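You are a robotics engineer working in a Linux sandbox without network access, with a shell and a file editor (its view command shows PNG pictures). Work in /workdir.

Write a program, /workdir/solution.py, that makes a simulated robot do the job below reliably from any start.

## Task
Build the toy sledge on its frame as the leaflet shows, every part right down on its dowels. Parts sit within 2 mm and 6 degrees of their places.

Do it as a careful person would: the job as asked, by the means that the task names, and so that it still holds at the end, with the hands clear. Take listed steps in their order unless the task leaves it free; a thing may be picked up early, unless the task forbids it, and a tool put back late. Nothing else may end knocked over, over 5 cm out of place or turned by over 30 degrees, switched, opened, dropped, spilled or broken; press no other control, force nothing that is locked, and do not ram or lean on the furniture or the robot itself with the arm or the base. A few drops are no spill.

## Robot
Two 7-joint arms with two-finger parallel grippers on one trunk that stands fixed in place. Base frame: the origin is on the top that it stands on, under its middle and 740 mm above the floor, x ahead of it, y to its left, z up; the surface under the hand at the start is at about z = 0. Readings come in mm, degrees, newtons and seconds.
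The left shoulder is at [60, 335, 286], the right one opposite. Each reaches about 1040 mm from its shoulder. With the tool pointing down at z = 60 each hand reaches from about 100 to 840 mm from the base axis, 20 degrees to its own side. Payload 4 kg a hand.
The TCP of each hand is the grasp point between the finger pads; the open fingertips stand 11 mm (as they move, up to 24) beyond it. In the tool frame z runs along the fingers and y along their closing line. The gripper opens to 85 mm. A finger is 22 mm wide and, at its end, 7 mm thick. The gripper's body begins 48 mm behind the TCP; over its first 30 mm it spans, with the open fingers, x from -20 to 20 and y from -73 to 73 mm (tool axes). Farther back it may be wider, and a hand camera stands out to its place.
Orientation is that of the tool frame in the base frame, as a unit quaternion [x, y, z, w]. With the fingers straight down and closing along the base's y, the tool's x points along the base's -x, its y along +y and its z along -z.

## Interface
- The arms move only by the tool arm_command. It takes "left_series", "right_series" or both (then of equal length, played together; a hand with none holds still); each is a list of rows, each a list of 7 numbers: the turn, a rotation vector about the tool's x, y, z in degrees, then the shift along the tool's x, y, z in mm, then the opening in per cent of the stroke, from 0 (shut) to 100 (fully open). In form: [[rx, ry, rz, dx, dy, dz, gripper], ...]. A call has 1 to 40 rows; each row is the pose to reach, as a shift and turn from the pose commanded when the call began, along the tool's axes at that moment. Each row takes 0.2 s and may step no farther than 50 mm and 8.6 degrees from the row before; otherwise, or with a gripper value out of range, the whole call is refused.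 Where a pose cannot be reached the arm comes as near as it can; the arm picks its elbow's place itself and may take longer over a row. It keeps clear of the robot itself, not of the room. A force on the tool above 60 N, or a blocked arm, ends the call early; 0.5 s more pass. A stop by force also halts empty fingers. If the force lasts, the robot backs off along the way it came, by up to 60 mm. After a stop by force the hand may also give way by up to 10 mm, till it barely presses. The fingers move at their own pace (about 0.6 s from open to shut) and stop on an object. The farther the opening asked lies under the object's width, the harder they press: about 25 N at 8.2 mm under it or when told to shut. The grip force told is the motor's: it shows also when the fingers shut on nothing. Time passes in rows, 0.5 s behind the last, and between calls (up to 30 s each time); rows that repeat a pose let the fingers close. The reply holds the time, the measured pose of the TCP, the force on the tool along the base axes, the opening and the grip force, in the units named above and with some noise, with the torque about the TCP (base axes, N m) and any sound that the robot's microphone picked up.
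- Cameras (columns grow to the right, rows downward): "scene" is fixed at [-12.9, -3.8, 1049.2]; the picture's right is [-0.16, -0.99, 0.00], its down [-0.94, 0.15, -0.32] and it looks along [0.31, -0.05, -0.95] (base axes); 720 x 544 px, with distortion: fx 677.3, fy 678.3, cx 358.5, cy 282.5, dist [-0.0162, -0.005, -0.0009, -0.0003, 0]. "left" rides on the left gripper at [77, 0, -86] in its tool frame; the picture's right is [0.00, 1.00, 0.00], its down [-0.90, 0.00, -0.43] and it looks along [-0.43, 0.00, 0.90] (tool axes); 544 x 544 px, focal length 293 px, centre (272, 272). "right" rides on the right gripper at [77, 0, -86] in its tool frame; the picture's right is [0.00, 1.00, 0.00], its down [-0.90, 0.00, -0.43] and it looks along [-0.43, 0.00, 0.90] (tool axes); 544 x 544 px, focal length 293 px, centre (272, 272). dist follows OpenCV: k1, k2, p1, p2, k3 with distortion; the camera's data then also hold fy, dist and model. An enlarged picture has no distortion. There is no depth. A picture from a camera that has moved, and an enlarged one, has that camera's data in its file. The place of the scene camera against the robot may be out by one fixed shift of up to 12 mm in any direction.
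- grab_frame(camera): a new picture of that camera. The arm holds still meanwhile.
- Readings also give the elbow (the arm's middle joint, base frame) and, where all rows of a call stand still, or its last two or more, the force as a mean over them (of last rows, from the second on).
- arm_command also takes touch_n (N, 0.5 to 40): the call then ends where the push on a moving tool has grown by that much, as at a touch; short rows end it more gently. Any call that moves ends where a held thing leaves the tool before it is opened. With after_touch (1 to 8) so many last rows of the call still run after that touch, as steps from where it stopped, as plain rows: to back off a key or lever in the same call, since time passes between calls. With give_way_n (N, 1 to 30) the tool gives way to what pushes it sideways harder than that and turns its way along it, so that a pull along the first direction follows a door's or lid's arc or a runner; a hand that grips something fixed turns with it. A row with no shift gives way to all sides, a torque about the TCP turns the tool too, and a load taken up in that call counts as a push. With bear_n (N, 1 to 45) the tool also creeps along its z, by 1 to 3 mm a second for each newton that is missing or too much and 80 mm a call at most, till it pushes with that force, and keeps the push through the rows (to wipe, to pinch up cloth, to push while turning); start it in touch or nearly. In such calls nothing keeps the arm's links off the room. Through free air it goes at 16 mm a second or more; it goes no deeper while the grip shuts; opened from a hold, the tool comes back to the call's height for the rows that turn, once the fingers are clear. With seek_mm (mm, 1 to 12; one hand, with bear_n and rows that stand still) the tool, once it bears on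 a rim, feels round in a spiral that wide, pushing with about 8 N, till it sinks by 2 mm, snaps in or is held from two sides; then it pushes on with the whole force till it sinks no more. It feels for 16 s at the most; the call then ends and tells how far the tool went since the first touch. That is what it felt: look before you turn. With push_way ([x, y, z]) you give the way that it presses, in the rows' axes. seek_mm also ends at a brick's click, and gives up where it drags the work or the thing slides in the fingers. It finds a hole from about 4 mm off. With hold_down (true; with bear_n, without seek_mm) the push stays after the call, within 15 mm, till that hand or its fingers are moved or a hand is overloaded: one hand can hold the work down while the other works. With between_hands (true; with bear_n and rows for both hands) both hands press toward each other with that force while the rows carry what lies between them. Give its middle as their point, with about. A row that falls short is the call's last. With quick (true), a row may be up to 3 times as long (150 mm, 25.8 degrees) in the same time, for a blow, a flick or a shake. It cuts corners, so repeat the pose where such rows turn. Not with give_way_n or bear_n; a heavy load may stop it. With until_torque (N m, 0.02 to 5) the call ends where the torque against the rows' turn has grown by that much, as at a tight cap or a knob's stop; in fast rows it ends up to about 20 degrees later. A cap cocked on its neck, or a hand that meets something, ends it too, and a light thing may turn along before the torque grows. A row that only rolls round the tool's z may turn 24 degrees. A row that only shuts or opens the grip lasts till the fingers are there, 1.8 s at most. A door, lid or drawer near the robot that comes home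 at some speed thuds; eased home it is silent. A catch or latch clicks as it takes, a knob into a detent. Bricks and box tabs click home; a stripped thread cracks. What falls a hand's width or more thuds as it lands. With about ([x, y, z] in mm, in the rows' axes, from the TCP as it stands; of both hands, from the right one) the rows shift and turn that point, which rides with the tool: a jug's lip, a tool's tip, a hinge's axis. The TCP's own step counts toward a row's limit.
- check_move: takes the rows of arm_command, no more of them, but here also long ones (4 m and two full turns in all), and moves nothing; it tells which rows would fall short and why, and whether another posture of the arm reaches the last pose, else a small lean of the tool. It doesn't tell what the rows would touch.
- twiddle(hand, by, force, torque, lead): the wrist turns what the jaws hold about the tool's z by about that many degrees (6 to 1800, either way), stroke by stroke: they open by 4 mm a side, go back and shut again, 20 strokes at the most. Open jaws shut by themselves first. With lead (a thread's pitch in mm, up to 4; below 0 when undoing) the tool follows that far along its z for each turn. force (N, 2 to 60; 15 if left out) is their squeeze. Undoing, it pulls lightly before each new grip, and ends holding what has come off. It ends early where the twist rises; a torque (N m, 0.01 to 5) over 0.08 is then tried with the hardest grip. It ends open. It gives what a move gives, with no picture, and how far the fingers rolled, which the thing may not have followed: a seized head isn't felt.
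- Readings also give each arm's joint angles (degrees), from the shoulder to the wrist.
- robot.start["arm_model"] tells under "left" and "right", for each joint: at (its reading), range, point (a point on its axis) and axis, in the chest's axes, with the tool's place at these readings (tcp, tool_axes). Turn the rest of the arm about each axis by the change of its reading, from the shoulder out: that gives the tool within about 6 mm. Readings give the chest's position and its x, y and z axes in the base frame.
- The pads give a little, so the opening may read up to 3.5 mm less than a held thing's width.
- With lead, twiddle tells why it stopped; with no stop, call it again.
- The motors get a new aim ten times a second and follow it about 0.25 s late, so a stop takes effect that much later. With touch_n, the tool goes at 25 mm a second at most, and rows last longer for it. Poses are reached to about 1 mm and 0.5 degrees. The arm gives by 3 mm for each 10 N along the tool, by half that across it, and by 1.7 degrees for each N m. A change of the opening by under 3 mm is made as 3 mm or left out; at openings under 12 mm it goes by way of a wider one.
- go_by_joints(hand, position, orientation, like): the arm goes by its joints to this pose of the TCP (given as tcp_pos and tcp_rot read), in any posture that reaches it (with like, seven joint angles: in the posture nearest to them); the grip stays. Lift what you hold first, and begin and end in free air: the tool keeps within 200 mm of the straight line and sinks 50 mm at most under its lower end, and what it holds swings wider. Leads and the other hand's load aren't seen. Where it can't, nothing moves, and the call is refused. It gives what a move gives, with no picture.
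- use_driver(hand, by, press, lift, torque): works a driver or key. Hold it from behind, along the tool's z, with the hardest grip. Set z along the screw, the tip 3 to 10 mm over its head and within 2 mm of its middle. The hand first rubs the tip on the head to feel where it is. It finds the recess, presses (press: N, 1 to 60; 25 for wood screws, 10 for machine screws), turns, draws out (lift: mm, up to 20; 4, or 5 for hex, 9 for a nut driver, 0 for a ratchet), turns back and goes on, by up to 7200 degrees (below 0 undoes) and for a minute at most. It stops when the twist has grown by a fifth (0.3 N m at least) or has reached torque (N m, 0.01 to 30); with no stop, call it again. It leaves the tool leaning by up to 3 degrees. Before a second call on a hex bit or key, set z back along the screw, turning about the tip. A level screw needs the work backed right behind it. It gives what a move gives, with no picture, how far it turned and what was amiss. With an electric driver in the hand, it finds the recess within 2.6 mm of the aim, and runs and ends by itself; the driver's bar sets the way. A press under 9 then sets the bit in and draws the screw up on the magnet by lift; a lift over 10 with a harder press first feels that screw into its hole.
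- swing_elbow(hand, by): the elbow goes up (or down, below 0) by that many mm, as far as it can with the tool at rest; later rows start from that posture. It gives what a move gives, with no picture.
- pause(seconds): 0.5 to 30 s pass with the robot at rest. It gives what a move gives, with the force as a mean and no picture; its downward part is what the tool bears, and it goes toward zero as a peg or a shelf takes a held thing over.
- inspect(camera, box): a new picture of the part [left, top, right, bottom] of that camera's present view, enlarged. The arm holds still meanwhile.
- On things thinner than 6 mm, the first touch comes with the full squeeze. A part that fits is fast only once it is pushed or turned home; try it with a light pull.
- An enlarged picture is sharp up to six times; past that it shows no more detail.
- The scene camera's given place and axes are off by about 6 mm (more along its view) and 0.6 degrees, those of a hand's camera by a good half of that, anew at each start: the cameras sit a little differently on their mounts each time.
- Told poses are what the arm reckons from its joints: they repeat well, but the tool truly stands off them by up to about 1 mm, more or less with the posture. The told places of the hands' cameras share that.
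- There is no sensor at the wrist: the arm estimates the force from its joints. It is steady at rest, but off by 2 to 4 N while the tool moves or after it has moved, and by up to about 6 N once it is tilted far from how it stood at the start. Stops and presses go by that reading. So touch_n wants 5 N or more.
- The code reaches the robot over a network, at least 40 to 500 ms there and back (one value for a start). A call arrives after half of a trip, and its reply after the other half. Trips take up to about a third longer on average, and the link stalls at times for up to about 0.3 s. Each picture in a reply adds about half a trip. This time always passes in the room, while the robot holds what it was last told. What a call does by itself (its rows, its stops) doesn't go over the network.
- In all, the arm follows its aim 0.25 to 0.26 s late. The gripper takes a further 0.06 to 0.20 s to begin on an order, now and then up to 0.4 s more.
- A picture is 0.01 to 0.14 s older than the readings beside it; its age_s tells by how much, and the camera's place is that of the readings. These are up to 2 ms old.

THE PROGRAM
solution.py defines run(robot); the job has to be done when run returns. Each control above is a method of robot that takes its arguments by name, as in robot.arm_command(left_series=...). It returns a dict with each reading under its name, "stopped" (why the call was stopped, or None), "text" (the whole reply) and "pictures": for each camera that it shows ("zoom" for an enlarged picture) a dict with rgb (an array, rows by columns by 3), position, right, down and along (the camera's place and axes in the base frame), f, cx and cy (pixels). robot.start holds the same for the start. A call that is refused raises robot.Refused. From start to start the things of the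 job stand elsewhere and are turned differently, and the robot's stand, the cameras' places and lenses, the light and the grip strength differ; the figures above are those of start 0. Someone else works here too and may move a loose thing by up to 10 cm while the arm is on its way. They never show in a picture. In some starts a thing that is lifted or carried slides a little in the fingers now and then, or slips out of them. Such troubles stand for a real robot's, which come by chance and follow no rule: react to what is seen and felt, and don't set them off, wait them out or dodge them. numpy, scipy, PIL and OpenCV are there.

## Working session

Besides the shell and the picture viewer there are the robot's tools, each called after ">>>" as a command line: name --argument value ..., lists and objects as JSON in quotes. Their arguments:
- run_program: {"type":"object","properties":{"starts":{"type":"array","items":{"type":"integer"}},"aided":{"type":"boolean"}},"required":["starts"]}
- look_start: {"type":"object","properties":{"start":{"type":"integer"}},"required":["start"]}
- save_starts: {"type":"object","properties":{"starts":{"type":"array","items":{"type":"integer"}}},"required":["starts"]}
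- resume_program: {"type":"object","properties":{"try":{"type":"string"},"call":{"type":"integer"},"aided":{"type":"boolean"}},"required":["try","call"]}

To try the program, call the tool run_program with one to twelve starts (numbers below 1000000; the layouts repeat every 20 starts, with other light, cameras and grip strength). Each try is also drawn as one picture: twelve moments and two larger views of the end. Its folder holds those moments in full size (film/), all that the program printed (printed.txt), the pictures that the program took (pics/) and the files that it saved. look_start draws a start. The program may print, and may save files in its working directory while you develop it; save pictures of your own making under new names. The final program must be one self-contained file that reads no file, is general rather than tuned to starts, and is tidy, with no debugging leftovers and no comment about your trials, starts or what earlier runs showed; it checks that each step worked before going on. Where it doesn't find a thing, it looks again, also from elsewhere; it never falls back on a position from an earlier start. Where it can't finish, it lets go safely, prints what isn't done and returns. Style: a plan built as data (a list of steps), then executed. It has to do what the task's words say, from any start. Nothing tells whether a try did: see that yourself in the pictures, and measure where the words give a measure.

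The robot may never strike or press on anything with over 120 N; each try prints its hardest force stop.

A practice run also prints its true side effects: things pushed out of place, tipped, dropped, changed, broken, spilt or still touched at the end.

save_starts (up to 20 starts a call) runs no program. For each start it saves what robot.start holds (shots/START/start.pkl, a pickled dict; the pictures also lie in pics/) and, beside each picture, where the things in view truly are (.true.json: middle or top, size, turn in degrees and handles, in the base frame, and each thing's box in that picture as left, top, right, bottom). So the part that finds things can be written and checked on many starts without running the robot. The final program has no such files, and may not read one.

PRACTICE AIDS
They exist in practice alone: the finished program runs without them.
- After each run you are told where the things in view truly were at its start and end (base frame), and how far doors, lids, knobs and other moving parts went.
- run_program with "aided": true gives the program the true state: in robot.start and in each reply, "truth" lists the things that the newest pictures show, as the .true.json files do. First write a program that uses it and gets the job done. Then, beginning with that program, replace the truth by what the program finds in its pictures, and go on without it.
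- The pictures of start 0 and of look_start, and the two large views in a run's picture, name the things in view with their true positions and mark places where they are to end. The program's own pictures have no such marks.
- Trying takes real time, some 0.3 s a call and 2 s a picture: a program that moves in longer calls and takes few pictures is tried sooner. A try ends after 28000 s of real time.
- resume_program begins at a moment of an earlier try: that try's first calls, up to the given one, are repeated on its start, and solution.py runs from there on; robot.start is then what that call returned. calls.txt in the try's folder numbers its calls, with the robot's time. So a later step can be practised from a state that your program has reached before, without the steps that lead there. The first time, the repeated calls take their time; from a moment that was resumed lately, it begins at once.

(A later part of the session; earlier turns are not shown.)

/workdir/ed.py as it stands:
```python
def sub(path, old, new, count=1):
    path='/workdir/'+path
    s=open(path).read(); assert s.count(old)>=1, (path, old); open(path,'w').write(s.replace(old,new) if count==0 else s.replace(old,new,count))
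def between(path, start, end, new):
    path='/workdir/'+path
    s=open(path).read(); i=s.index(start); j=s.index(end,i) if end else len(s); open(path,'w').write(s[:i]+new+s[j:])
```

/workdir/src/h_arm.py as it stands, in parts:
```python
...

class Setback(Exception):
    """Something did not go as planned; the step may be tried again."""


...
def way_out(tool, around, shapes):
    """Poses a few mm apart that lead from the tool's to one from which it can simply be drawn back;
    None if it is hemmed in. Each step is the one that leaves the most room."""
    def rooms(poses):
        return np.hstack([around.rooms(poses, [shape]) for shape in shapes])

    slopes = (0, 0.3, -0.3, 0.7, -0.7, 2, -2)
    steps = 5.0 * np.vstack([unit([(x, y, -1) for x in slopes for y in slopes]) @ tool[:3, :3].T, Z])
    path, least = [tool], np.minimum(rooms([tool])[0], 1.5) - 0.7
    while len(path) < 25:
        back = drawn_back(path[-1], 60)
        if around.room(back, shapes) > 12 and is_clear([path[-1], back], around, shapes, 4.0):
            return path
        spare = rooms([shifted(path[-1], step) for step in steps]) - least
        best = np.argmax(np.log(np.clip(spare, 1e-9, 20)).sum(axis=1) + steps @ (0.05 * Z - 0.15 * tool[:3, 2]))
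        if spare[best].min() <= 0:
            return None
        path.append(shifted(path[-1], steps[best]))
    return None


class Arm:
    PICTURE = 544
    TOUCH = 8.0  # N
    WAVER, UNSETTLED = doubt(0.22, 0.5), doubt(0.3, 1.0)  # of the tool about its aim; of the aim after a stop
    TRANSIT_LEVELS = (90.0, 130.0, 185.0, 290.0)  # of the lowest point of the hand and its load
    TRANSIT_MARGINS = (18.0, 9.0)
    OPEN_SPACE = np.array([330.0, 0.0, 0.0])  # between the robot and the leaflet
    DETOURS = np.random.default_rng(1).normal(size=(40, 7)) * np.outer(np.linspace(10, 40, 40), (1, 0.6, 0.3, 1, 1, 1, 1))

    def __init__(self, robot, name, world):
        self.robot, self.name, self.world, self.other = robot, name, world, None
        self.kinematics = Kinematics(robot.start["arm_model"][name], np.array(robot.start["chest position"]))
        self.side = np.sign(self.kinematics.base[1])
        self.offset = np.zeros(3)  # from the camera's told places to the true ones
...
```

```bash
cd /workdir; cat src/j_look.py; cat harness.py drops.py
```

```text
# ----------------------------------------------------------------------------------------------
# Keeping track of where things are
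# ----------------------------------------------------------------------------------------------

class Lookout:
    """Finds the frame and the parts with the hands' cameras."""

    CALIBRATION_VIEWS = ((0, 0), (90, 35), (180, -10), (270, 30))  # the hand's yaw and pitch
    TABLE = np.array([320.0, 0.0]), np.array([340.0, 620.0])  # middle and half size of what is searched

    def __init__(self, robot, world, arms, kit):
        self.robot, self.world, self.arms, self.kit = robot, world, arms, kit
        self.hint = None  # near where a lost part should be
        self.stale = False  # whether the loose parts should all be found anew

    def arms_for(self, point):
        """The arms, the handier one for the point first."""
        return sorted(self.arms, key=lambda arm: 300 * arm.parked - arm.side * point[1])

    def view_from_afar(self, target, distance, radius, unlike=(), without=(), slant=20):
        """A picture of what is within the radius of the target, by whichever arm can take one; else None.
        While a part is lost, the fingers stay above any height that it might reach."""
        for arm, (farther, flatter) in itertools.product(self.arms_for(target), ((1, 0), (1.25, 0), (1.2, 20), (1.55, 0), (1.6, 20))):
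            with arm.other.imagined_parked():
                viewpoints = arm.viewpoints(target, distance * farther, min(slant + flatter, 60), without, unlike)
            if self.hint is not None:
                viewpoints = [pose for pose in viewpoints if pose[2, 3] - finger_reach(0) > self.world.top_near(pose[:3, 3]) + POST_LENGTH + 5]
            if viewpoints:
                arm.other.park()
                if arm.visit(viewpoints[:4]):
                    return arm.look(None if radius is None else target + ring(radius, 0), 0)
        return None

    # The frame

    def locate_frame(self):
        views = [arm.view_of(self.robot.start["pictures"][arm.name]) for arm in self.arms]
        frame = find_frame(views)
        for x, y in itertools.product((380, 280), (0, 150, -150)):
            if frame is None:
                view = self.view_from_afar(np.array([x, y, 0.0]), 430, None)
                views += [view] * (view is not None)
                frame = find_frame(views[-2:])
        if frame is None:
            raise Setback("the frame was not found")
        self.world.move_frame(frame)
        self.world.board = frame @ inverse(FRAME_ON_BOARD)
        self.world.leaflet = find_leaflet(views, self.world.board)

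    def calibrate(self, arm):
        """Finds how the arm's camera sits on its mount, from views of the frame from all sides."""
        world, cameras, sightings = self.world, [], []
        arm.other.park()
        for yaw, pitch in self.CALIBRATION_VIEWS:
            if arm.visit([arm.viewpoint(world.frame[:3, 3], distance, pointing_down(arm.side * (yaw - less), pitch))
                          for distance in (200, 240) for less in (0, 20)]):
                view = arm.look(carry(world.frame, FRAME.corners), 16)
                fit = measure(FRAME, world.frame, [view], doubt((1, 1, 2), 5), RUNNERS.at(world.frame))
                if fit.quality > 0.7:
                    cameras.append(view.camera)
                    sightings.append(fit.pose)
        if len(sightings) < 3:
            raise Setback(f"the {arm.name} camera did not see the frame well")
        correction, frame, disagreement = calibration(cameras, sightings)
        if disagreement > 1.5:
            raise Setback(f"the {arm.name} camera's views of the frame disagree")
        if not arm.other.calibrated:
            world.move_frame(pose_of((*frame[:2, 3], BEAM_TOP), turn(Z, heading(frame[:3, 0]))))
            world.board = world.frame @ inverse(FRAME_ON_BOARD)
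        arm.calibrate(correction, world.frame[:3, 3] - frame[:3, 3])

    def regauge_frame(self, view, part):
        """Measures the frame, with all that is built on it but the part."""
        world = self.world
        blockers = RUNNERS.at(world.frame) + part.kind.shape.at(part.pose)
        fit = measure(world.sledge([part]), world.frame, [view], doubt((0.15, 0.15, 1.0), (1.5, 1.5, 0.5)), blockers)
        if fit.quality < 0.45:
            raise Setback("the frame is not where it was")
        world.move_frame(fit.pose)

    def review(self, part):
        """The pose in which a part is seen on its dowels from the side, or None if it is not there."""
        views = []
        for _ in range(3):
            view = self.view_from_afar(part.middle, 190, 100, views, [part], 55)
            if view is None:
                raise Setback("the sledge cannot be seen from the side")
            views.append(view)
            self.regauge_frame(view, part)
            fit = measure(part.kind.shape, part.pose, [view], part.kind.doubt((1, 2, 0.3), (0.2, 0.2, 3), part.pose[:3, :3]), self.world.blockers([part]))
            if fit.quality > 0.55:
                return fit.pose
        return None

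    # Loose parts

    def missing(self):
        return self.kit - Counter(part.kind for part in self.world.parts)

    def forget(self, parts):
        self.world.parts = [part for part in self.world.parts if part not in parts]

    def lose(self, part, hint):
        self.forget([part])
        self.hint = hint

    def map_table(self):
        """Takes a wide view of either half of the board, and notes the fixtures and the parts in them."""
        world, views = self.world, []
        self.forget([part for part in world.loose if not world.is_at_sledge(part)])
        self.stale = False
        for arm in self.arms:
            arm.other.park()
            target = world.board[:3, 3] + (30, 280 * arm.side, 0)
            if arm.visit([arm.viewpoint(target - (0, arm.side * less, 0), 410, pointing_down(180)) for less in (0, 50, 100)]):
                views.append(arm.look())
        fit = measure(BOARD, world.board, views, doubt((0.05, 0.05, 0.7), (2, 2, 0.2)), world.blockers())
        if fit.quality > 0.5:
            world.board = pose_of((*fit.pose[:2, 3], BOARD_TOP), turn(Z, heading(fit.pose[:3, 0])))
        leaflet = find_leaflet(views, world.board)
        world.leaflet = world.leaflet if leaflet is None else leaflet
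        world.clutter = find_cloths(views, world)
        with contextlib.suppress(Setback):
            self.survey(views=views)

    def stations(self):
        """(target, distance, slant, number of views of it just before) that cover the table, the hint first."""
        def from_sides(target, distance, slant, count):
            return [(target, distance, slant, before) for before in range(count)]

        world, hint = self.world, self.hint
        kin = [part.middle for part in world.loose if part.kind in self.missing()]
        start = hint if hint is not None else np.mean(kin or [world.board[:3, 3]], axis=0) * (0.6, 1, 1)
        targets = sorted(grid((150, 551), (-400, 501), 200), key=lambda target: np.linalg.norm(target - start))
        table = [(target, 335, 20, 0) for target in targets]
        sledge = from_sides(world.frame[:3, 3] - 20 * Z, 270, 50, 4)
        again = [station for target in targets[:8] for station in from_sides(target, 335, 35, 2)]
        if hint is None:
            return table + sledge + again
        near = from_sides(np.r_[hint[:2], 25], 290, 25, 3)
        return near + (sledge + table if np.linalg.norm(hint - world.frame[:3, 3]) < 220 else table + sledge) + again

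    def survey(self, views=(), kinds=None):
        """Looks about till no part of the kinds is missing."""
        def is_done():
            return not any(kinds is None or kind in kinds for kind in self.missing())

        if self.stale:
            self.map_table()
        views, refuted = list(views), []
        self.note_resting(views, refuted, False)
        for count, (target, distance, slant, before) in enumerate(self.stations()):
            if is_done():
                break
            view = self.view_from_afar(target, distance, 150, views[len(views) - before:] if before else views[:2], slant=slant)
            if view is not None:
                views.append(view)
                self.note_resting(views[-4:], refuted, count > 0)
                if before:
                    self.note_tumbled(views[-1 - before:], target)
        if not is_done():
            raise Impasse("not found: " + ", ".join(kind.name for kind in self.missing()))
        self.hint = self.hint if self.missing() else None

    def note_resting(self, views, refuted, doubtful_too):
        """Notes the missing parts that the views show on the table or the board."""
        world = self.world
        spots = world.spots(*self.TABLE, 2.0)
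        if len(world.clutter):
            spots = spots[cKDTree(world.clutter[:, :2]).query(spots[:, :2], distance_upper_bound=12)[0] > 12]
        for kind in sorted(self.missing(), key=lambda kind: -kind.least):
            while views and kind in self.missing():
                score, pose = likeliest(kind, spots, views, world.blockers() + refuted)
                if score < (kind.least if doubtful_too else kind.sure):
                    break
                if score >= kind.sure and self.hint is None:
                    world.parts.append(Part(kind, pose))
                elif not self.confirm(Part(kind, pose)):
                    refuted += kind.shape.at(pose)

    def note_tumbled(self, views, target):
        """Notes the missing parts that the views show near the target, lying in any way."""
        spots = np.vstack([self.world.spots(target, 120, 5.0) + height * Z for height in range(5, 135, 6)])
        for kind in self.missing():
            blockers = self.world.blockers()
            fit = find_tumbled(kind, spots, views, blockers, self.world.layers(kind.colour))
            if fit.quality > 0.4 and colour_share(kind, fit.pose, views, blockers) > 0.3:
                self.confirm(Part(kind, fit.pose))

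    def confirm(self, part):
        """Notes a part unless a closer look from several sides fails to show it; returns whether it is noted."""
        self.forget([part])
        self.world.parts.append(part)
        views = []
        for _ in range(3 if part.kind.ball else 2):
            view = self.view_from_afar(part.middle, 220, part.kind.shape.radius + 25, views, [part], 35)
            views += [view] * (view is not None)
        if views and not self.pinpoint(part, views):
            self.forget([part])
        return part in self.world.parts

    def pinpoint(self, part, views):
        """Measures a loose part in close views; returns whether it is there."""
        kind, world = part.kind, self.world
        blockers, reach = world.blockers([part]), 18 + 0.4 * kind.shape.radius
        score, found = likeliest(kind, world.spots(part.middle, reach, 1.2), views, blockers)
        guesses = [part.pose] + ([kind.nearest_likeness(found, part.pose)] if score > kind.least else [])
        fit = max((measure_loose(kind, guess, views, blockers) for guess in guesses), key=lambda fit: fit.merit)
        if kind.ball:
            fit = measure_loose(kind, ball_attitude(kind.shape, pose_of(fit.pose[:3, 3], part.pose[:3, :3]), views, blockers), views, blockers)
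        level = world.settled(kind, fit.pose)
        settled = measure(kind.shape, level, views, doubt((0.2, 0.2, 1.5), (1, 1, 0.5), pivot=level[:3, :3] @ kind.shape.centre), blockers)
        if settled.merit > 0.9 * fit.merit:
            fit = replace(settled, pose=world.settled(kind, settled.pose))
        if fit.quality < 0.7 and not kind.ball:
            spots = np.vstack([grid((-reach, reach), (-reach, reach), 3.0, rise) for rise in range(-30, 50, 4)]) + part.middle
            tumbled = find_tumbled(kind, spots, views, blockers, world.layers(kind.colour, [part]))
            fit = tumbled if tumbled.worth > 1.15 * fit.worth else fit
        if fit.quality < 0.5 or fit.seen < 2.5 * kind.shape.radius:
            return False
        if colour_share(kind, fit.pose, views, blockers) < 0.25 or world.overlap(kind.shape, fit.pose) > 0.15:
            return False
        part.pose = fit.pose
        return True


# ---- dev harness ----
import pickle, time, traceback, os
np.set_printoptions(precision=2, suppress=True, linewidth=250)
_LOG = open('dev.txt', 'w'); _S = dict(t=0.0, n=0, calls=0, truth=None)
def _log(*a):
    print('%6.1f c%-3d' % (_S['t'], _S['calls']), *a, file=_LOG, flush=True)
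def _d(step): return np.r_[np.degrees(step[:3]), step[3:]].round(2)
_T0 = time.time(); CAP = 2500
class _Cap(BaseException): pass
class _Robot:
    def __init__(s, r): s.r = r; s.start = r.start; s.Refused = r.Refused
    def __getattr__(s, name):
        def call(**kw):
            if time.time() - _T0 > CAP: raise _Cap()
            rep = getattr(s.r, name)(**kw); _S['calls'] += 1; _S['t'] = rep.get('t', _S['t'])
            if 'truth' in rep and rep['truth']: _S['truth'] = rep['truth']
            if name in ('arm_command', 'go_by_joints'):
                h = kw.get('hand') or ('left' if 'left_series' in kw else 'right')
                opts = {k: v for k, v in kw.items() if not k.endswith('series') and k not in ('position', 'orientation', 'like', 'hand', 'push_way')}
                _log('   ', name[:3], h[0], len(kw.get(h + '_series', ())), opts or '', np.array(rep[h + '_tcp_pos']), 'F', np.array(rep[h + '_ft_force']), 'M', np.array(rep[h + '_moment']), 'w', rep[h + '_gripper_width'], rep[h + '_grasp_force'], (rep['stopped'] or '')[:90],
                     ' '.join(l for l in rep['text'].split('\n') if l.strip() and not l.startswith(('left_', 'right_', 'chest', 't:', 'left joints', 'right joints', 'stopped in')))[:260])
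            return rep
        return call
_look = Arm.look
def look(self, *a, **k):
    v = _look(self, *a, **k); v.n = _S['n'] = _S['n'] + 1
    v.meta = dict(arm=self.name, tool=self.pose, opening=self.opening, truth=_S['truth'], call=_S['calls'], frame=self.world.frame, board=self.world.board, leaflet=self.world.leaflet,
                  parts=[(p.kind.name, p.pose, p.place) for p in self.world.parts], load=self.load and (self.world.parts.index(self.load.part), self.load.grip), mount=self.mount, correction=self.correction, offset=self.offset)
    pickle.dump(dict(pic=dict(rgb=v.rgb, f=v.focal, cx=v.middle[0] + .5, cy=v.middle[1] + .5), camera=v.camera, hand_pose=v.hand[0][1], **v.meta), open('v%03d.pkl' % v.n, 'wb'))
    _log('  look', v.n, self.name[0], 'f=%.0f' % v.focal)
    return v
Arm.look = look
_measure = measure
def measure(shape, guess, views, covariance, blockers=()):
    f = _measure(shape, guess, views, covariance, blockers)
    _log('  measure r%.0f' % shape.radius, [getattr(v, 'n', 0) for v in views], 'q=%.2f seen=%.0f merit=%.0f' % (f.quality, f.seen, f.merit), _d(step_between(guess, f.pose)))
    return f
_likeliest = likeliest
def likeliest(kind, spots, views, blockers):
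    sc, p = _likeliest(kind, spots, views, blockers)
    _log('  likeliest', kind.name, [getattr(v, 'n', 0) for v in views], '%.2f' % sc, None if p is None else (carry(p, kind.shape.centre).round(1), round(angle_between(p[:3, 2], Z))))
    return sc, p
_choose = choose_way
def choose_way(*a, **k):
    c = _choose(*a, **k)
    if c:
        p, w = c.part, c; ds = lambda T: '%d/%d' % (heading(-T[:3, 0]), angle_between(T[:3, 2], -Z) * np.sign(T[2, 0]))
        _log(' way', p.kind.name, p.middle.round(1), w.arm.name, 'final' if w.final else 'relay', 'cost %.1f' % w.cost, ds(w.grasp), '>', ds(w.goal @ inverse(w.grip)), 'open', w.opening, w.release, 'grip', w.grip[:3, 3])
    return c
def _wrap(cls, name, show=False):
    f = getattr(cls, name)
    def g(self, *a, **k):
        _log(name.upper(), *[getattr(x, 'part', x).kind.name for x in a if hasattr(getattr(x, 'part', x), 'kind')][:1])
        try: r = f(self, *a, **k)
        except Setback as e: _log(name, 'SETBACK', e); raise
        except Exception: _log(traceback.format_exc(limit=-4)); raise
        if show: _log(name, '->', r)
        return r
    setattr(cls, name, g)
for _n in ('approach', 'take', 'set_down', 'line_up', 'release', 'recover', 'check'): _wrap(Builder, _n)
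_wrap(Builder, 'lower', True); _wrap(Builder, 'press_again')
_cmd = Arm.command
def _command(self, poses, opening=None, **o):
    r = _cmd(self, poses, opening, **o); _log('      miss', _d(step_between(list(poses)[-1], self.pose))); return r
Arm.command = _command
_sight = Builder.sight
def _sight2(self, way, f):
    s = _sight(self, way, f); _log(' sight: tool - seat', _d(step_between(s, way.arm.pose))); return s
Builder.sight = _sight2
for _n in ('calibrate', 'map_table', 'confirm', 'note_tumbled'): _wrap(Lookout, _n)
_cal = Arm.calibrate
def _calibrate(self, c, o): _log(' calibrated', self.name, _d(step_between(np.eye(4), c)), o); _cal(self, c, o)
Arm.calibrate = _calibrate
_cs = colour_share
def colour_share(*a):
    r = _cs(*a); _log('  colour share %.2f' % r); return r
_pin = Lookout.pinpoint
def _pinpoint(self, part, views):
    r = _pin(self, part, views); _log(' pinpoint', r, part.kind.name, part.middle.round(1), 'tilt %.0f' % angle_between(part.pose[:3, 2], Z)); return r
Lookout.pinpoint = _pinpoint
_run = run
_print = print
def print(*a, **k):
    if 'file' not in k: _log('PRINT', *a); a = [str(x)[:140] for x in a]
    _print(*a, **k)
def run(robot):
    t0 = time.time()
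    try: _run(_Robot(robot))
    except _Cap: print('real time cap')
    except Exception: traceback.print_exc(limit=-3); _log(traceback.format_exc())
    print('sim %.0f s, real %.0f s, %d pictures' % (_S['t'], time.time() - t0, _S['n']))

# ---- dev: let go of parts on purpose, to practise finding them again ----
_build_in = Builder.build_in; _dropped = set(); _rng = None
def _drop_build_in(self, way, fitting):
    global _rng
    if _rng is None: _rng = np.random.default_rng(int(abs(self.world.frame[0, 3] + self.arms['left'].robot.start['left_tcp_pos'][0]) * 100))
    if fitting not in _dropped:
        _dropped.add(fitting)
        if _rng.random() < DROP_P[fitting.kind.name]:
            arm = way.arm; seat = way.goal @ inverse(way.grip)
            back = unit((arm.pose[:3, 3] - seat[:3, 3]) * (1, 1, 0)); d = _rng.choice([0, 1]) * _rng.uniform(5, 110)
            off = back * d + np.r_[_rng.normal(size=2) * 1.5, fitting.rise + _rng.uniform(2, 14) + (25 if d else 0)]
            arm.visit([shifted(seat, off + k * 25 * Z) for k in range(3)]) or arm.travel(shifted(seat, (fitting.rise + 12) * Z))
            arm.grip(way.hold.width + 5); arm.move(shifted(arm.aim, 30 * Z)); arm.grip(0)
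            raise Setback('DROP %s d=%.0f' % (fitting.kind.name, d))
    return _build_in(self, way, fitting)
Builder.build_in = _drop_build_in
DROP_P = {'white slat': 0.2, 'red slat': 0.3, 'post': 0.5, 'side rail': 0.5, 'back rest': 0.7, 'knob': 0.7}
```

```bash
cd /workdir; python3 - <<'E'
from ed import *
sub('src/h_arm.py', "TRANSIT_MARGINS = (18.0, 9.0)", "TRANSIT_MARGINS = (18.0, 9.0, LEAST_MARGIN)")
sub('src/h_arm.py', "around, shapes, 4.0):", "around, shapes, LEAST_MARGIN):")
sub('src/h_arm.py', "class Setback(Exception):", "LEAST_MARGIN = 4.0  # from things, on a way through free air\n\n\nclass Setback(Exception):")
E
./build.sh dev drops.py; (timeout 400 python3 t33.py "[123]" > tmp/t30a.txt 2>&1 &) ; timeout 500 python3 t11.py 2 6 10 2>&1 | tail -50; cat tmp/t30a.txt
```

```text
2437 solution.py
2 po(relay):l35 -173/-14>-83/-14 | po:l12 -83/14>15/-75 rows 640 gbj 0 177s
6 wh:l10 27/29>90/29 | re:l9 95/-14>-90/-14 | po(relay):l44 64/40>71/38 | po:l13 71/-14>-149/75 rows 580 gbj 1 189s
ok   123 L0 dropped side rail [ 343. -223.] loc[200. -71.] tilt 89 | relay l26 -117/0>122/40 | l3 122/0>90/0 38s
```

>>> run_program --starts '[31,32,33,35,38,39]' --aided true

```text
start 31: the program ran to its end; ended at 980 s after 271 calls; force stops 0; side effects: sledge post0 is still touched; picture: runs/016_start31/film.png
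truly, at the start (base frame, mm): deck slat middle [293.0, 347.0, 14.0], turned 97.0 degrees; deck slat middle [229.0, 286.0, 14.0], turned -90.0 degrees; deck slat middle [345.0, 286.0, 14.0], turned -90.0 degrees; turned post middle [224.0, -174.0, 39.0], turned -90.0 degrees; turned post middle [186.0, -217.0, 39.0], turned 180.0 degrees; turned post middle [127.0, -239.0, 30.0], turned 142.0 degrees; turned post middle [171.0, -393.0, 30.0], turned -159.0 degrees; side rail middle [306.0, -279.0, 14.0], turned -90.0 degrees; side rail middle [443.0, -289.0, 14.0], turned -178.0 degrees; back rest middle [470.0, 347.0, 30.0], turned 103.0 degrees; glitter knob middle [442.0, -376.0, 19.0], turned 129.0 degrees; glitter knob middle [318.0, -157.0, 19.0], turned -115.0 degrees; sledge frame middle [364.0, 14.0, 45.0], turned -90.0 degrees; sledge leaflet middle [611.0, 60.0, 133.0], turned -89.0 degrees; sledge kit board middle [314.0, 16.0, 9.0], turned -90.0 degrees; green t-shirt middle [333.0, 553.0, 32.0], its own corners (two of the hem, then the upper outer ends) [[329.0, 632.0, 1.0], [337.0, 560.0, 1.0], [235.0, 504.0, 1.0], [410.0, 608.0, 1.0]], the middle of its top edge [311.0, 469.0, 5.0], 20% lying open
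truly, at the end (base frame, mm): deck slat middle [365.0, 26.0, 62.0], turned 90.0 degrees; deck slat middle [329.0, 26.0, 61.0], turned -90.0 degrees; deck slat middle [401.0, 26.0, 62.0], turned -90.0 degrees; turned post middle [329.0, -30.0, 96.0], turned -44.0 degrees; turned post middle [401.0, 83.0, 96.0], turned 114.0 degrees; turned post middle [329.0, 82.0, 96.0], turned 53.0 degrees; turned post middle [400.0, -29.0, 96.0], turned 171.0 degrees; side rail middle [306.0, -279.0, 14.0], turned -90.0 degrees; side rail middle [443.0, -289.0, 14.0], turned -178.0 degrees; back rest middle [470.0, 347.0, 30.0], turned 103.0 degrees; glitter knob middle [442.0, -376.0, 19.0], turned 129.0 degrees; sledge frame middle [364.0, 14.0, 45.0], turned -90.0 degrees; sledge kit board middle [314.0, 16.0, 9.0], turned -90.0 degrees; red velvet cloth middle [298.0, -506.0, 20.0], its own corners [[365.0, -557.0, 2.0], [326.0, -465.0, 0.0], [299.0, -395.0, 0.0], [231.0, -496.0, 2.0]], 17% lying open; sledge leaflet middle [611.0, 60.0, 133.0], turned -89.0 degrees
fit the rear left post: DROP post d=0
fit the rear left post: the right arm did not get where it was sent (stopped in row 9 (right hand): the held thing left the tool; the comman
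real time cap
sim 980 s, real 2502 s, 77 pictures

start 32: the program ran to its end; ended at 1087 s after 390 calls; force stops 0; side effects: none; picture: runs/016_start32/film.png
truly, at the start (base frame, mm): deck slat middle [337.0, 236.0, 14.0], turned -90.0 degrees; deck slat middle [273.0, 256.0, 14.0], turned 83.0 degrees; deck slat middle [395.0, 236.0, 14.0], turned -90.0 degrees; turned post middle [208.0, -192.0, 39.0], turned -48.0 degrees; turned post middle [294.0, -369.0, 39.0], turned -4.0 degrees; turned post middle [201.0, -245.0, 39.0], turned 140.0 degrees; turned post middle [241.0, -310.0, 39.0], turned 20.0 degrees; side rail middle [318.0, -340.0, 14.0], turned 179.0 degrees; side rail middle [344.0, -255.0, 14.0], turned -30.0 degrees; back rest middle [483.0, 188.0, 30.0], turned -79.0 degrees; glitter knob middle [335.0, -399.0, 19.0], turned -32.0 degrees; glitter knob middle [526.0, -276.0, 19.0], turned -165.0 degrees; sledge frame middle [414.0, -36.0, 45.0], turned -90.0 degrees; sledge leaflet middle [661.0, 77.0, 133.0], turned -91.0 degrees; sledge kit board middle [364.0, -34.0, 9.0], turned -90.0 degrees
truly, at the end (base frame, mm): deck slat middle [414.0, -24.0, 62.0], turned -90.0 degrees; deck slat middle [379.0, -24.0, 62.0], turned 90.0 degrees; deck slat middle [450.0, -24.0, 62.0], turned -90.0 degrees; turned post middle [378.0, 32.0, 96.0], turned -107.0 degrees; turned post middle [450.0, 32.0, 96.0], turned -22.0 degrees; turned post middle [379.0, -80.0, 96.0], turned -158.0 degrees; turned post middle [450.0, -79.0, 96.0], turned -23.0 degrees; side rail middle [346.0, -24.0, 14.0], turned -87.0 degrees; side rail middle [450.0, -23.0, 113.0], turned -90.0 degrees; back rest middle [483.0, 188.0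, 30.0], turned -79.0 degrees; glitter knob middle [526.0, -276.0, 19.0], turned -165.0 degrees; sledge kit board middle [364.0, -34.0, 9.0], turned -90.0 degrees; sledge frame middle [414.0, -36.0, 45.0], turned -90.0 degrees; green t-shirt middle [383.0, 503.0, 32.0], its own corners (two of the hem, then the upper outer ends) [[378.0, 582.0, 1.0], [387.0, 510.0, 1.0], [285.0, 454.0, 1.0], [460.0, 558.0, 1.0]], the middle of its top edge [361.0, 419.0, 5.0], 20% lying open; sledge leaflet middle [661.0, 77.0, 133.0], turned -91.0 degrees
fit the middle slat: DROP white slat d=32
fit the right slat: the left arm did not get where it was sent (stopped in row 10 (left hand): the held thing left the tool; the commanded p
fit the right slat: the left arm did not get where it was sent (stopped in row 10 (left hand): the held thing left the tool; the commanded p
fit the right slat: the left arm did not get where it was sent (stopped in row 4 (left hand): the held thing left the tool; the commanded po
fit the front left post: DROP post d=30
fit the front left post: the right arm did not get where it was sent (stopped in row 10 (right hand): the held thing left the tool; the comm
fit the front right post: DROP post d=12
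fit the right rail: DROP side rail d=0
real time cap
sim 1087 s, real 2546 s, 114 pictures

start 33: the program ran to its end; ended at 1034 s after 341 calls; force stops 0; side effects: none; picture: runs/016_start33/film.png
truly, at the start (base frame, mm): deck slat middle [287.0, 286.0, 14.0], turned -90.0 degrees; deck slat middle [229.0, 286.0, 14.0], turned -90.0 degrees; deck slat middle [345.0, 286.0, 14.0], turned -90.0 degrees; turned post middle [182.0, -147.0, 39.0], turned 35.0 degrees; turned post middle [254.0, -308.0, 39.0], turned -76.0 degrees; turned post middle [210.0, -227.0, 39.0], turned -37.0 degrees; turned post middle [212.0, -273.0, 39.0], turned 115.0 degrees; side rail middle [304.0, -254.0, 14.0], turned -90.0 degrees; side rail middle [359.0, -254.0, 14.0], turned -90.0 degrees; back rest middle [457.0, 241.0, 30.0], turned -134.0 degrees; glitter knob middle [474.0, -270.0, 19.0], turned -10.0 degrees; glitter knob middle [347.0, -375.0, 19.0], turned 84.0 degrees; sledge leaflet middle [613.0, -1.0, 133.0], turned -91.0 degrees; sledge frame middle [364.0, 14.0, 45.0], turned -90.0 degrees; sledge kit board middle [314.0, 16.0, 9.0], turned -90.0 degrees
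truly, at the end (base frame, mm): deck slat middle [364.0, 26.0, 62.0], turned -90.0 degrees; deck slat middle [329.0, 26.0, 62.0], turned -90.0 degrees; deck slat middle [401.0, 26.0, 62.0], turned -90.0 degrees; turned post middle [400.0, 82.0, 96.0], turned -39.0 degrees; turned post middle [328.0, -30.0, 96.0], turned -140.0 degrees; turned post middle [328.0, 82.0, 96.0], turned 52.0 degrees; turned post middle [400.0, -30.0, 96.0], turned -172.0 degrees; side rail middle [288.0, -36.0, 14.0], turned -82.0 degrees; side rail middle [400.0, 26.0, 113.0], turned 90.0 degrees; back rest middle [457.0, 241.0, 30.0], turned -134.0 degrees; glitter knob middle [474.0, -270.0, 19.0], turned -10.0 degrees; glitter knob middle [347.0, -375.0, 19.0], turned 84.0 degrees; sledge kit board middle [314.0, 16.0, 9.0], turned -90.0 degrees; sledge frame middle [364.0, 14.0, 45.0], turned -90.0 degrees; green t-shirt middle [333.0, 553.0, 32.0], its own corners (two of the hem, then the upper outer ends) [[328.0, 632.0, 1.0], [337.0, 560.0, 1.0], [235.0, 504.0, 1.0], [410.0, 608.0, 1.0]], the middle of its top edge [311.0, 469.0, 5.0], 20% lying open; sledge leaflet middle [613.0, -1.0, 133.0], turned -91.0 degrees
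fit the left slat: the fingers did not close on it
fit the right slat: DROP red slat d=101
fit the rear right post: DROP post d=98
fit the left rail: DROP side rail d=108
fit the right rail: DROP side rail d=68
fit the right rail: it is no longer where it was
real time cap
sim 1034 s, real 2708 s, 95 pictures

start 35: the program ran to its end; ended at 1053 s after 388 calls; force stops 0; side effects: none; picture: runs/016_start35/film.png
truly, at the start (base frame, mm): deck slat middle [287.0, 286.0, 14.0], turned -90.0 degrees; deck slat middle [218.0, 204.0, 14.0], turned -93.0 degrees; deck slat middle [362.0, 318.0, 14.0], turned -84.0 degrees; turned post middle [218.0, -137.0, 39.0], turned 81.0 degrees; turned post middle [178.0, -216.0, 39.0], turned 110.0 degrees; turned post middle [169.0, -268.0, 39.0], turned 123.0 degrees; turned post middle [114.0, -196.0, 30.0], turned -155.0 degrees; side rail middle [320.0, -152.0, 14.0], turned 177.0 degrees; side rail middle [361.0, -266.0, 14.0], turned -102.0 degrees; back rest middle [460.0, 365.0, 30.0], turned -169.0 degrees; glitter knob middle [274.0, -277.0, 19.0], turned 97.0 degrees; glitter knob middle [465.0, -252.0, 19.0], turned 57.0 degrees; sledge frame middle [364.0, 14.0, 45.0], turned -90.0 degrees; sledge leaflet middle [607.0, -51.0, 133.0], turned -88.0 degrees; sledge kit board middle [314.0, 16.0, 9.0], turned -90.0 degrees; green t-shirt middle [333.0, 553.0, 32.0], its own corners (two of the hem, then the upper outer ends) [[329.0, 632.0, 1.0], [337.0, 560.0, 1.0], [235.0, 504.0, 1.0], [410.0, 608.0, 1.0]], the middle of its top edge [311.0, 469.0, 5.0], 20% lying open
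truly, at the end (base frame, mm): deck slat middle [364.0, 26.0, 62.0], turned -90.0 degrees; deck slat middle [400.0, 27.0, 62.0], turned -90.0 degrees; deck slat middle [328.0, 26.0, 62.0], turned -90.0 degrees; turned post middle [328.0, 82.0, 96.0], turned -160.0 degrees; turned post middle [329.0, -30.0, 96.0], turned -146.0 degrees; turned post middle [401.0, -29.0, 96.0], turned -96.0 degrees; side rail middle [329.0, 26.0, 112.0], turned -90.0 degrees; side rail middle [400.0, 27.0, 112.0], turned -90.0 degrees; back rest middle [364.0, 83.0, 137.0], turned -180.0 degrees; glitter knob middle [274.0, -277.0, 19.0], turned 97.0 degrees; glitter knob middle [354.0, -206.0, 19.0], turned -14.0 degrees; green t-shirt middle [333.0, 553.0, 32.0], its own corners (two of the hem, then the upper outer ends) [[329.0, 632.0, 1.0], [337.0, 560.0, 1.0], [235.0, 504.0, 1.0], [410.0, 608.0, 1.0]], the middle of its top edge [311.0, 469.0, 5.0], 20% lying open; red velvet cloth middle [298.0, -506.0, 20.0], its own corners [[365.0, -557.0, 2.0], [326.0, -465.0, 0.0], [299.0, -395.0, 0.0], [231.0, -496.0, 2.0]], 17% lying open; sledge frame middle [364.0, 15.0, 45.0], turned -90.0 degrees; sledge kit board middle [314.0, 16.0, 9.0], turned -90.0 degrees; sledge leaflet middle [607.0, -51.0, 133.0], turned -88.0 degrees
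fit the left slat: the fingers did not close on it
fit the rear left post: DROP post d=0
fit the right rail: DROP side rail d=0
fit the left knob: DROP knob d=0
fit the left knob: the right arm was stopped on its way (stopped (right hand): the held thing left the tool; the commanded pose is now the m
real time cap
sim 1053 s, real 2506 s, 112 pictures

start 38: the program ran to its end; ended at 911 s after 301 calls; force stops 0; side effects: sledge rail1 is still touched; picture: runs/016_start38/film.png
truly, at the start (base frame, mm): deck slat middle [337.0, 236.0, 14.0], turned -90.0 degrees; deck slat middle [274.0, 274.0, 14.0], turned 89.0 degrees; deck slat middle [395.0, 236.0, 14.0], turned -90.0 degrees; turned post middle [281.0, -183.0, 39.0], turned -139.0 degrees; turned post middle [241.0, -291.0, 39.0], turned -89.0 degrees; turned post middle [242.0, -343.0, 39.0], turned -96.0 degrees; turned post middle [155.0, -259.0, 30.0], turned 160.0 degrees; side rail middle [504.0, -376.0, 14.0], turned -171.0 degrees; side rail middle [353.0, -359.0, 14.0], turned 117.0 degrees; back rest middle [466.0, 258.0, 30.0], turned -130.0 degrees; glitter knob middle [521.0, -306.0, 19.0], turned 60.0 degrees; glitter knob middle [335.0, -168.0, 19.0], turned 88.0 degrees; sledge frame middle [414.0, -36.0, 45.0], turned -90.0 degrees; sledge leaflet middle [657.0, -19.0, 133.0], turned -92.0 degrees; sledge kit board middle [364.0, -34.0, 9.0], turned -90.0 degrees; green t-shirt middle [383.0, 503.0, 32.0], its own corners (two of the hem, then the upper outer ends) [[378.0, 582.0, 1.0], [387.0, 510.0, 1.0], [285.0, 454.0, 1.0], [460.0, 558.0, 1.0]], the middle of its top edge [361.0, 419.0, 5.0], 20% lying open
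truly, at the end (base frame, mm): deck slat middle [415.0, -24.0, 62.0], turned -90.0 degrees; deck slat middle [379.0, -24.0, 62.0], turned 90.0 degrees; deck slat middle [450.0, -24.0, 62.0], turned -90.0 degrees; turned post middle [451.0, 32.0, 96.0], turned 161.0 degrees; turned post middle [379.0, 32.0, 96.0], turned -111.0 degrees; turned post middle [378.0, -80.0, 96.0], turned 100.0 degrees; side rail middle [451.0, -24.0, 113.0], turned -90.0 degrees; side rail middle [407.0, -276.0, 29.0], turned 125.0 degrees; back rest middle [466.0, 258.0, 30.0], turned -130.0 degrees; glitter knob middle [521.0, -306.0, 19.0], turned 60.0 degrees; glitter knob middle [335.0, -168.0, 19.0], turned 88.0 degrees; sledge frame middle [414.0, -36.0, 45.0], turned -90.0 degrees; green t-shirt middle [383.0, 503.0, 32.0], its own corners (two of the hem, then the upper outer ends) [[378.0, 582.0, 1.0], [387.0, 510.0, 1.0], [285.0, 454.0, 1.0], [460.0, 558.0, 1.0]], the middle of its top edge [361.0, 419.0, 5.0], 20% lying open; sledge kit board middle [364.0, -34.0, 9.0], turned -90.0 degrees; red velvet cloth middle [348.0, -556.0, 20.0], its own corners [[416.0, -607.0, 2.0], [376.0, -515.0, 0.0], [349.0, -445.0, 0.0], [281.0, -546.0, 2.0]], 17% lying open; sledge leaflet middle [657.0, -19.0, 133.0], turned -92.0 degrees
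fit the front left post: DROP post d=0
fit the right rail: DROP side rail d=89
fit the right rail: no hand can take it as it lies
real time cap
sim 911 s, real 2501 s, 86 pictures

start 39: the program ran to its end; ended at 642 s after 185 calls; force stops 0; side effects: none; picture: runs/016_start39/film.png
truly, at the start (base frame, mm): deck slat middle [337.0, 436.0, 14.0], turned -90.0 degrees; deck slat middle [285.0, 471.0, 14.0], turned 77.0 degrees; deck slat middle [385.0, 511.0, 14.0], turned -81.0 degrees; turned post middle [283.0, 7.0, 39.0], turned 48.0 degrees; turned post middle [218.0, -204.0, 39.0], turned -104.0 degrees; turned post middle [228.0, -109.0, 39.0], turned -30.0 degrees; turned post middle [138.0, -252.0, 30.0], turned 141.0 degrees; side rail middle [324.0, -43.0, 14.0], turned 96.0 degrees; side rail middle [492.0, -201.0, 14.0], turned 15.0 degrees; back rest middle [463.0, 501.0, 30.0], turned 124.0 degrees; glitter knob middle [525.0, -82.0, 19.0], turned 82.0 degrees; glitter knob middle [528.0, -130.0, 19.0], turned 161.0 degrees; sledge frame middle [414.0, 164.0, 45.0], turned -90.0 degrees; sledge kit board middle [364.0, 166.0, 9.0], turned -90.0 degrees; sledge leaflet middle [644.0, 161.0, 133.0], turned -90.0 degrees; green t-shirt middle [383.0, 703.0, 32.0], its own corners (two of the hem, then the upper outer ends) [[378.0, 782.0, 1.0], [387.0, 710.0, 1.0], [285.0, 654.0, 1.0], [460.0, 758.0, 1.0]], the middle of its top edge [361.0, 619.0, 5.0], 20% lying open
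truly, at the end (base frame, mm): deck slat middle [415.0, 176.0, 62.0], turned -90.0 degrees; deck slat middle [379.0, 177.0, 62.0], turned -90.0 degrees; deck slat middle [451.0, 176.0, 62.0], turned -90.0 degrees; turned post middle [429.0, 174.0, 16.0], turned -6.0 degrees; turned post middle [218.0, -204.0, 39.0], turned -104.0 degrees; turned post middle [138.0, -252.0, 30.0], turned 141.0 degrees; side rail middle [324.0, -43.0, 14.0], turned 96.0 degrees; side rail middle [492.0, -201.0, 14.0], turned 15.0 degrees; back rest middle [463.0, 501.0, 30.0], turned 124.0 degrees; glitter knob middle [525.0, -82.0, 19.0], turned 82.0 degrees; glitter knob middle [528.0, -130.0, 19.0], turned 161.0 degrees; red velvet cloth middle [348.0, -356.0, 20.0], its own corners [[415.0, -407.0, 2.0], [376.0, -315.0, 0.0], [349.0, -245.0, 0.0], [281.0, -346.0, 2.0]], 17% lying open; green t-shirt middle [383.0, 703.0, 32.0], its own corners (two of the hem, then the upper outer ends) [[378.0, 782.0, 1.0], [387.0, 710.0, 1.0], [285.0, 654.0, 1.0], [460.0, 758.0, 1.0]], the middle of its top edge [361.0, 619.0, 5.0], 20% lying open; sledge frame middle [414.0, 165.0, 45.0], turned -90.0 degrees; sledge kit board middle [364.0, 166.0, 9.0], turned -90.0 degrees; sledge leaflet middle [644.0, 161.0, 133.0], turned -90.0 degrees
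fit the rear left post: DROP post d=26
fit the rear left post: no hand can take it as it lies
fit the rear left post: no hand can take it as it lies
fit the rear left post: no hand can take it as it lies
Not done: fit the rear left post; fit the rear right post; fit the front left post; fit the front right post; fit the left rail; fit the rig
sim 642 s, real 1659 s, 58 pictures
```

```bash
cd /workdir; cat lg.sh; for s in 33 35; do echo == $s; grep -n -B22 -A12 "did not close" runs/016_start$s/dev.txt | grep -v miss | cut -c1-220 | head -44; done
```

```text
#!/bin/sh
# lg.sh run from to
awk '/ arm [lr] | go_ [lr] /{if(p)print p; p=$0; next} / miss /{sub(/^.* miss/," miss"); p=p $0; next} {if(p)print p; p=""; print} END{if(p)print p}' runs/$1/dev.txt | sed 's/  */ /g; s/\[ /[/g; s/stopped in row \([0-9]*\) ([a-z]* hand): /STOP\1 /g; s/the force on the tool changed by as much.*\( miss\)/touch\1/; s/array//; s/{.touch_n.: \([0-9]*\).0}/T\1/; s/ M \[[^]]*\]//; s/ seen=[0-9]*//; s/ arm / /' | awk -v a=$2 -v b=$3 '$1>=a && $1<=b' | cut -c1-${4:-170}
== 33
156- 160.2 c55    look 18 l f=568
157- 161.8 c56      arm l 2  [344.4 287.   87.5] F [-1.   1.6  0.9] M [-0.4  -0.16  0.15] w 37.6 0.0  
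159- 161.8 c57    look 19 l f=470
160- 161.8 c57    likeliest red slat [18, 19] 0.51 (array([344.6, 285.4,  13.5]), 0)
161- 161.8 c57    measure r85 [18, 19] q=1.00 seen=721 merit=789 [-0.01 -0.87  1.42  0.11 -0.94  0.43]
162- 161.8 c57    measure r85 [18, 19] q=1.00 seen=721 merit=789 [-0.01 -0.87  1.42 -0.53 -0.38  0.43]
163- 161.8 c57    measure r85 [18, 19] q=1.00 seen=720 merit=791 [-0.02 -0.25 -0.   -0.04 -0.01  0.48]
164- 161.8 c57    colour share 0.87
165- 161.8 c57   pinpoint True red slat [344.1 285.   13.5] tilt 0
166- 161.8 c57   way red slat [344.1 285.   13.5] left final cost 4.7 89/0 > 89/0 open 38 32 grip [ 0.    0.   24.31]
167- 161.8 c57  TAKE red slat
168- 167.3 c58      arm l 1  [344.8 286.5  72.4] F [-0.8  3.2  1.7] M [-0.31 -0.11  0.03] w 37.6 0.0  
170- 169.4 c59      arm l 7 {'touch_n': 8.0} [344.8 285.6  38.3] F [-1.  1.  2.] M [-0.19  0.04  0.02] w 37.6 0.1  
172- 170.7 c60      arm l 1  [344.9 285.7  38.3] F [-1.   1.   2.1] M [-0.19  0.01  0.02] w 0.0 35.4  
174- 172.0 c61      arm l 1  [344.9 285.7  38.3] F [-1.  1.  2.] M [-0.19  0.03  0.02] w 38.1 0.0  
176- 173.1 c62      arm l 2  [344.8 285.5  89.1] F [-0.7  0.6 -0.6] M [-0.06 -0.04 -0.08] w 38.1 0.2  
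178: 173.1 c62  take SETBACK the fingers did not close on it
179: 173.1 c62  PRINT fit the left slat: the fingers did not close on it
180- 173.1 c62  RECOVER
181- 175.0 c63      arm l 6 {'touch_n': 8.0} [344.6 286.  118. ] F [-0.1  1.5  0.1] M [-0.36  0.11 -0.01] w 38.1 0.1  
183- 177.0 c64      arm l 3  [345.4 252.  215.6] F [-2.2  2.9 -0.6] M [-0.44 -0.17 -0.02] w 38.1 0.0  
185- 177.0 c65    look 20 l f=497
186- 177.0 c65    likeliest red slat [20] 0.38 (array([296. , 304. ,  13.5]), 0)
187- 177.0 c65  CONFIRM red slat
188- 180.5 c66      arm l 8  [319.3 292.4 137.3] F [-0.7  0.2 -0.2] M [ 0.06 -0.07  0.12] w 38.1 0.1  
190- 180.5 c67    look 21 l f=500
191- 185.4 c68      arm l 16  [296.2 331.  137.6] F [-0.2  2.2  0.6] M [-0.2  0.  -0.1] w 38.1 0.0  
== 35
156- 146.3 c55    look 18 l f=556
157- 147.8 c56      arm l 2  [363.  316.7  86.8] F [-1.3 -2.   1.3] M [ 0.43 -0.17 -0.07] w 38.0 0.1  
159- 147.8 c57    look 19 l f=459
160- 147.8 c57    likeliest red slat [18, 19] 0.56 (array([361.4, 316.6,  13.5]), 0)
161- 147.8 c57    measure r85 [18, 19] q=1.00 seen=707 merit=787 [ 0.18 -0.65  0.78 -0.36  1.01  0.1 ]
162- 147.8 c57    measure r85 [18, 19] q=1.00 seen=707 merit=787 [ 0.18 -0.65  0.78  0.21  0.37  0.1 ]
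163- 147.8 c57    measure r85 [18, 19] q=1.00 seen=707 merit=788 [ 0.11 -0.17 -0.   -0.03 -0.01  0.14]
164- 147.8 c57    colour share 0.98
165- 147.8 c57   pinpoint True red slat [361.6 317.   13.5] tilt 0
166- 147.8 c57   way red slat [361.6 317.   13.5] left final cost 4.4 95/0 > 90/0 open 38 32 grip [ 0.    0.   24.31]
167- 147.8 c57  TAKE red slat
168- 153.4 c58      arm l 1  [362.3 318.2  72.4] F [ 0.1 -0.8  2. ] M [0.24 0.04 0.08] w 38.0 0.0  
170- 155.4 c59      arm l 7 {'touch_n': 8.0} [362.6 317.5  37.2] F [-0.1 -0.8  2.7] M [ 0.2  -0.05  0.09] w 38.0 0.0  
172- 156.6 c60      arm l 1  [362.  317.5  37.9] F [-0.1 -0.9  1.7] M [ 0.18 -0.1  -0.04] w 0.0 23.3  
174- 157.8 c61      arm l 1  [362.  317.4  37.9] F [-0.1 -0.9  1.8] M [ 0.18 -0.1  -0.04] w 38.0 0.1  
176- 158.8 c62      arm l 2  [362.2 317.6  88.2] F [-0.2 -0.8 -0.8] M [ 0.44 -0.07 -0.05] w 38.0 0.0  
178: 158.8 c62  take SETBACK the fingers did not close on it
179: 158.8 c62  PRINT fit the left slat: the fingers did not close on it
180- 158.8 c62  RECOVER
181- 160.7 c63      arm l 6 {'touch_n': 8.0} [362.6 317.2 118.2] F [ 0.5 -1.4 -0.6] M [ 0.32  0.13 -0.28] w 38.0 0.1  
183- 162.6 c64      arm l 3  [362.4 283.3 215.2] F [-1.7 -0.5 -1.3] M [ 0.18 -0.01 -0.01] w 38.0 0.0  
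185- 162.6 c65    look 20 l f=494
186- 162.6 c65    likeliest red slat [20] 0.51 (array([268. , 302. ,  13.5]), 0)
187- 162.6 c65  CONFIRM red slat
188- 166.1 c66      arm l 8  [291.5 290.2 137.6] F [-0.6 -0.1  1.5] M [ 0.25 -0.1  -0.15] w 38.0 0.1  
190- 166.1 c67    look 21 l f=496
191- 170.7 c68      arm l 16  [268.4 329.  137.5] F [ 2.  -3.6  1.3] M [ 0.53  0.2  -0.08] w 38.0 0.0  
```

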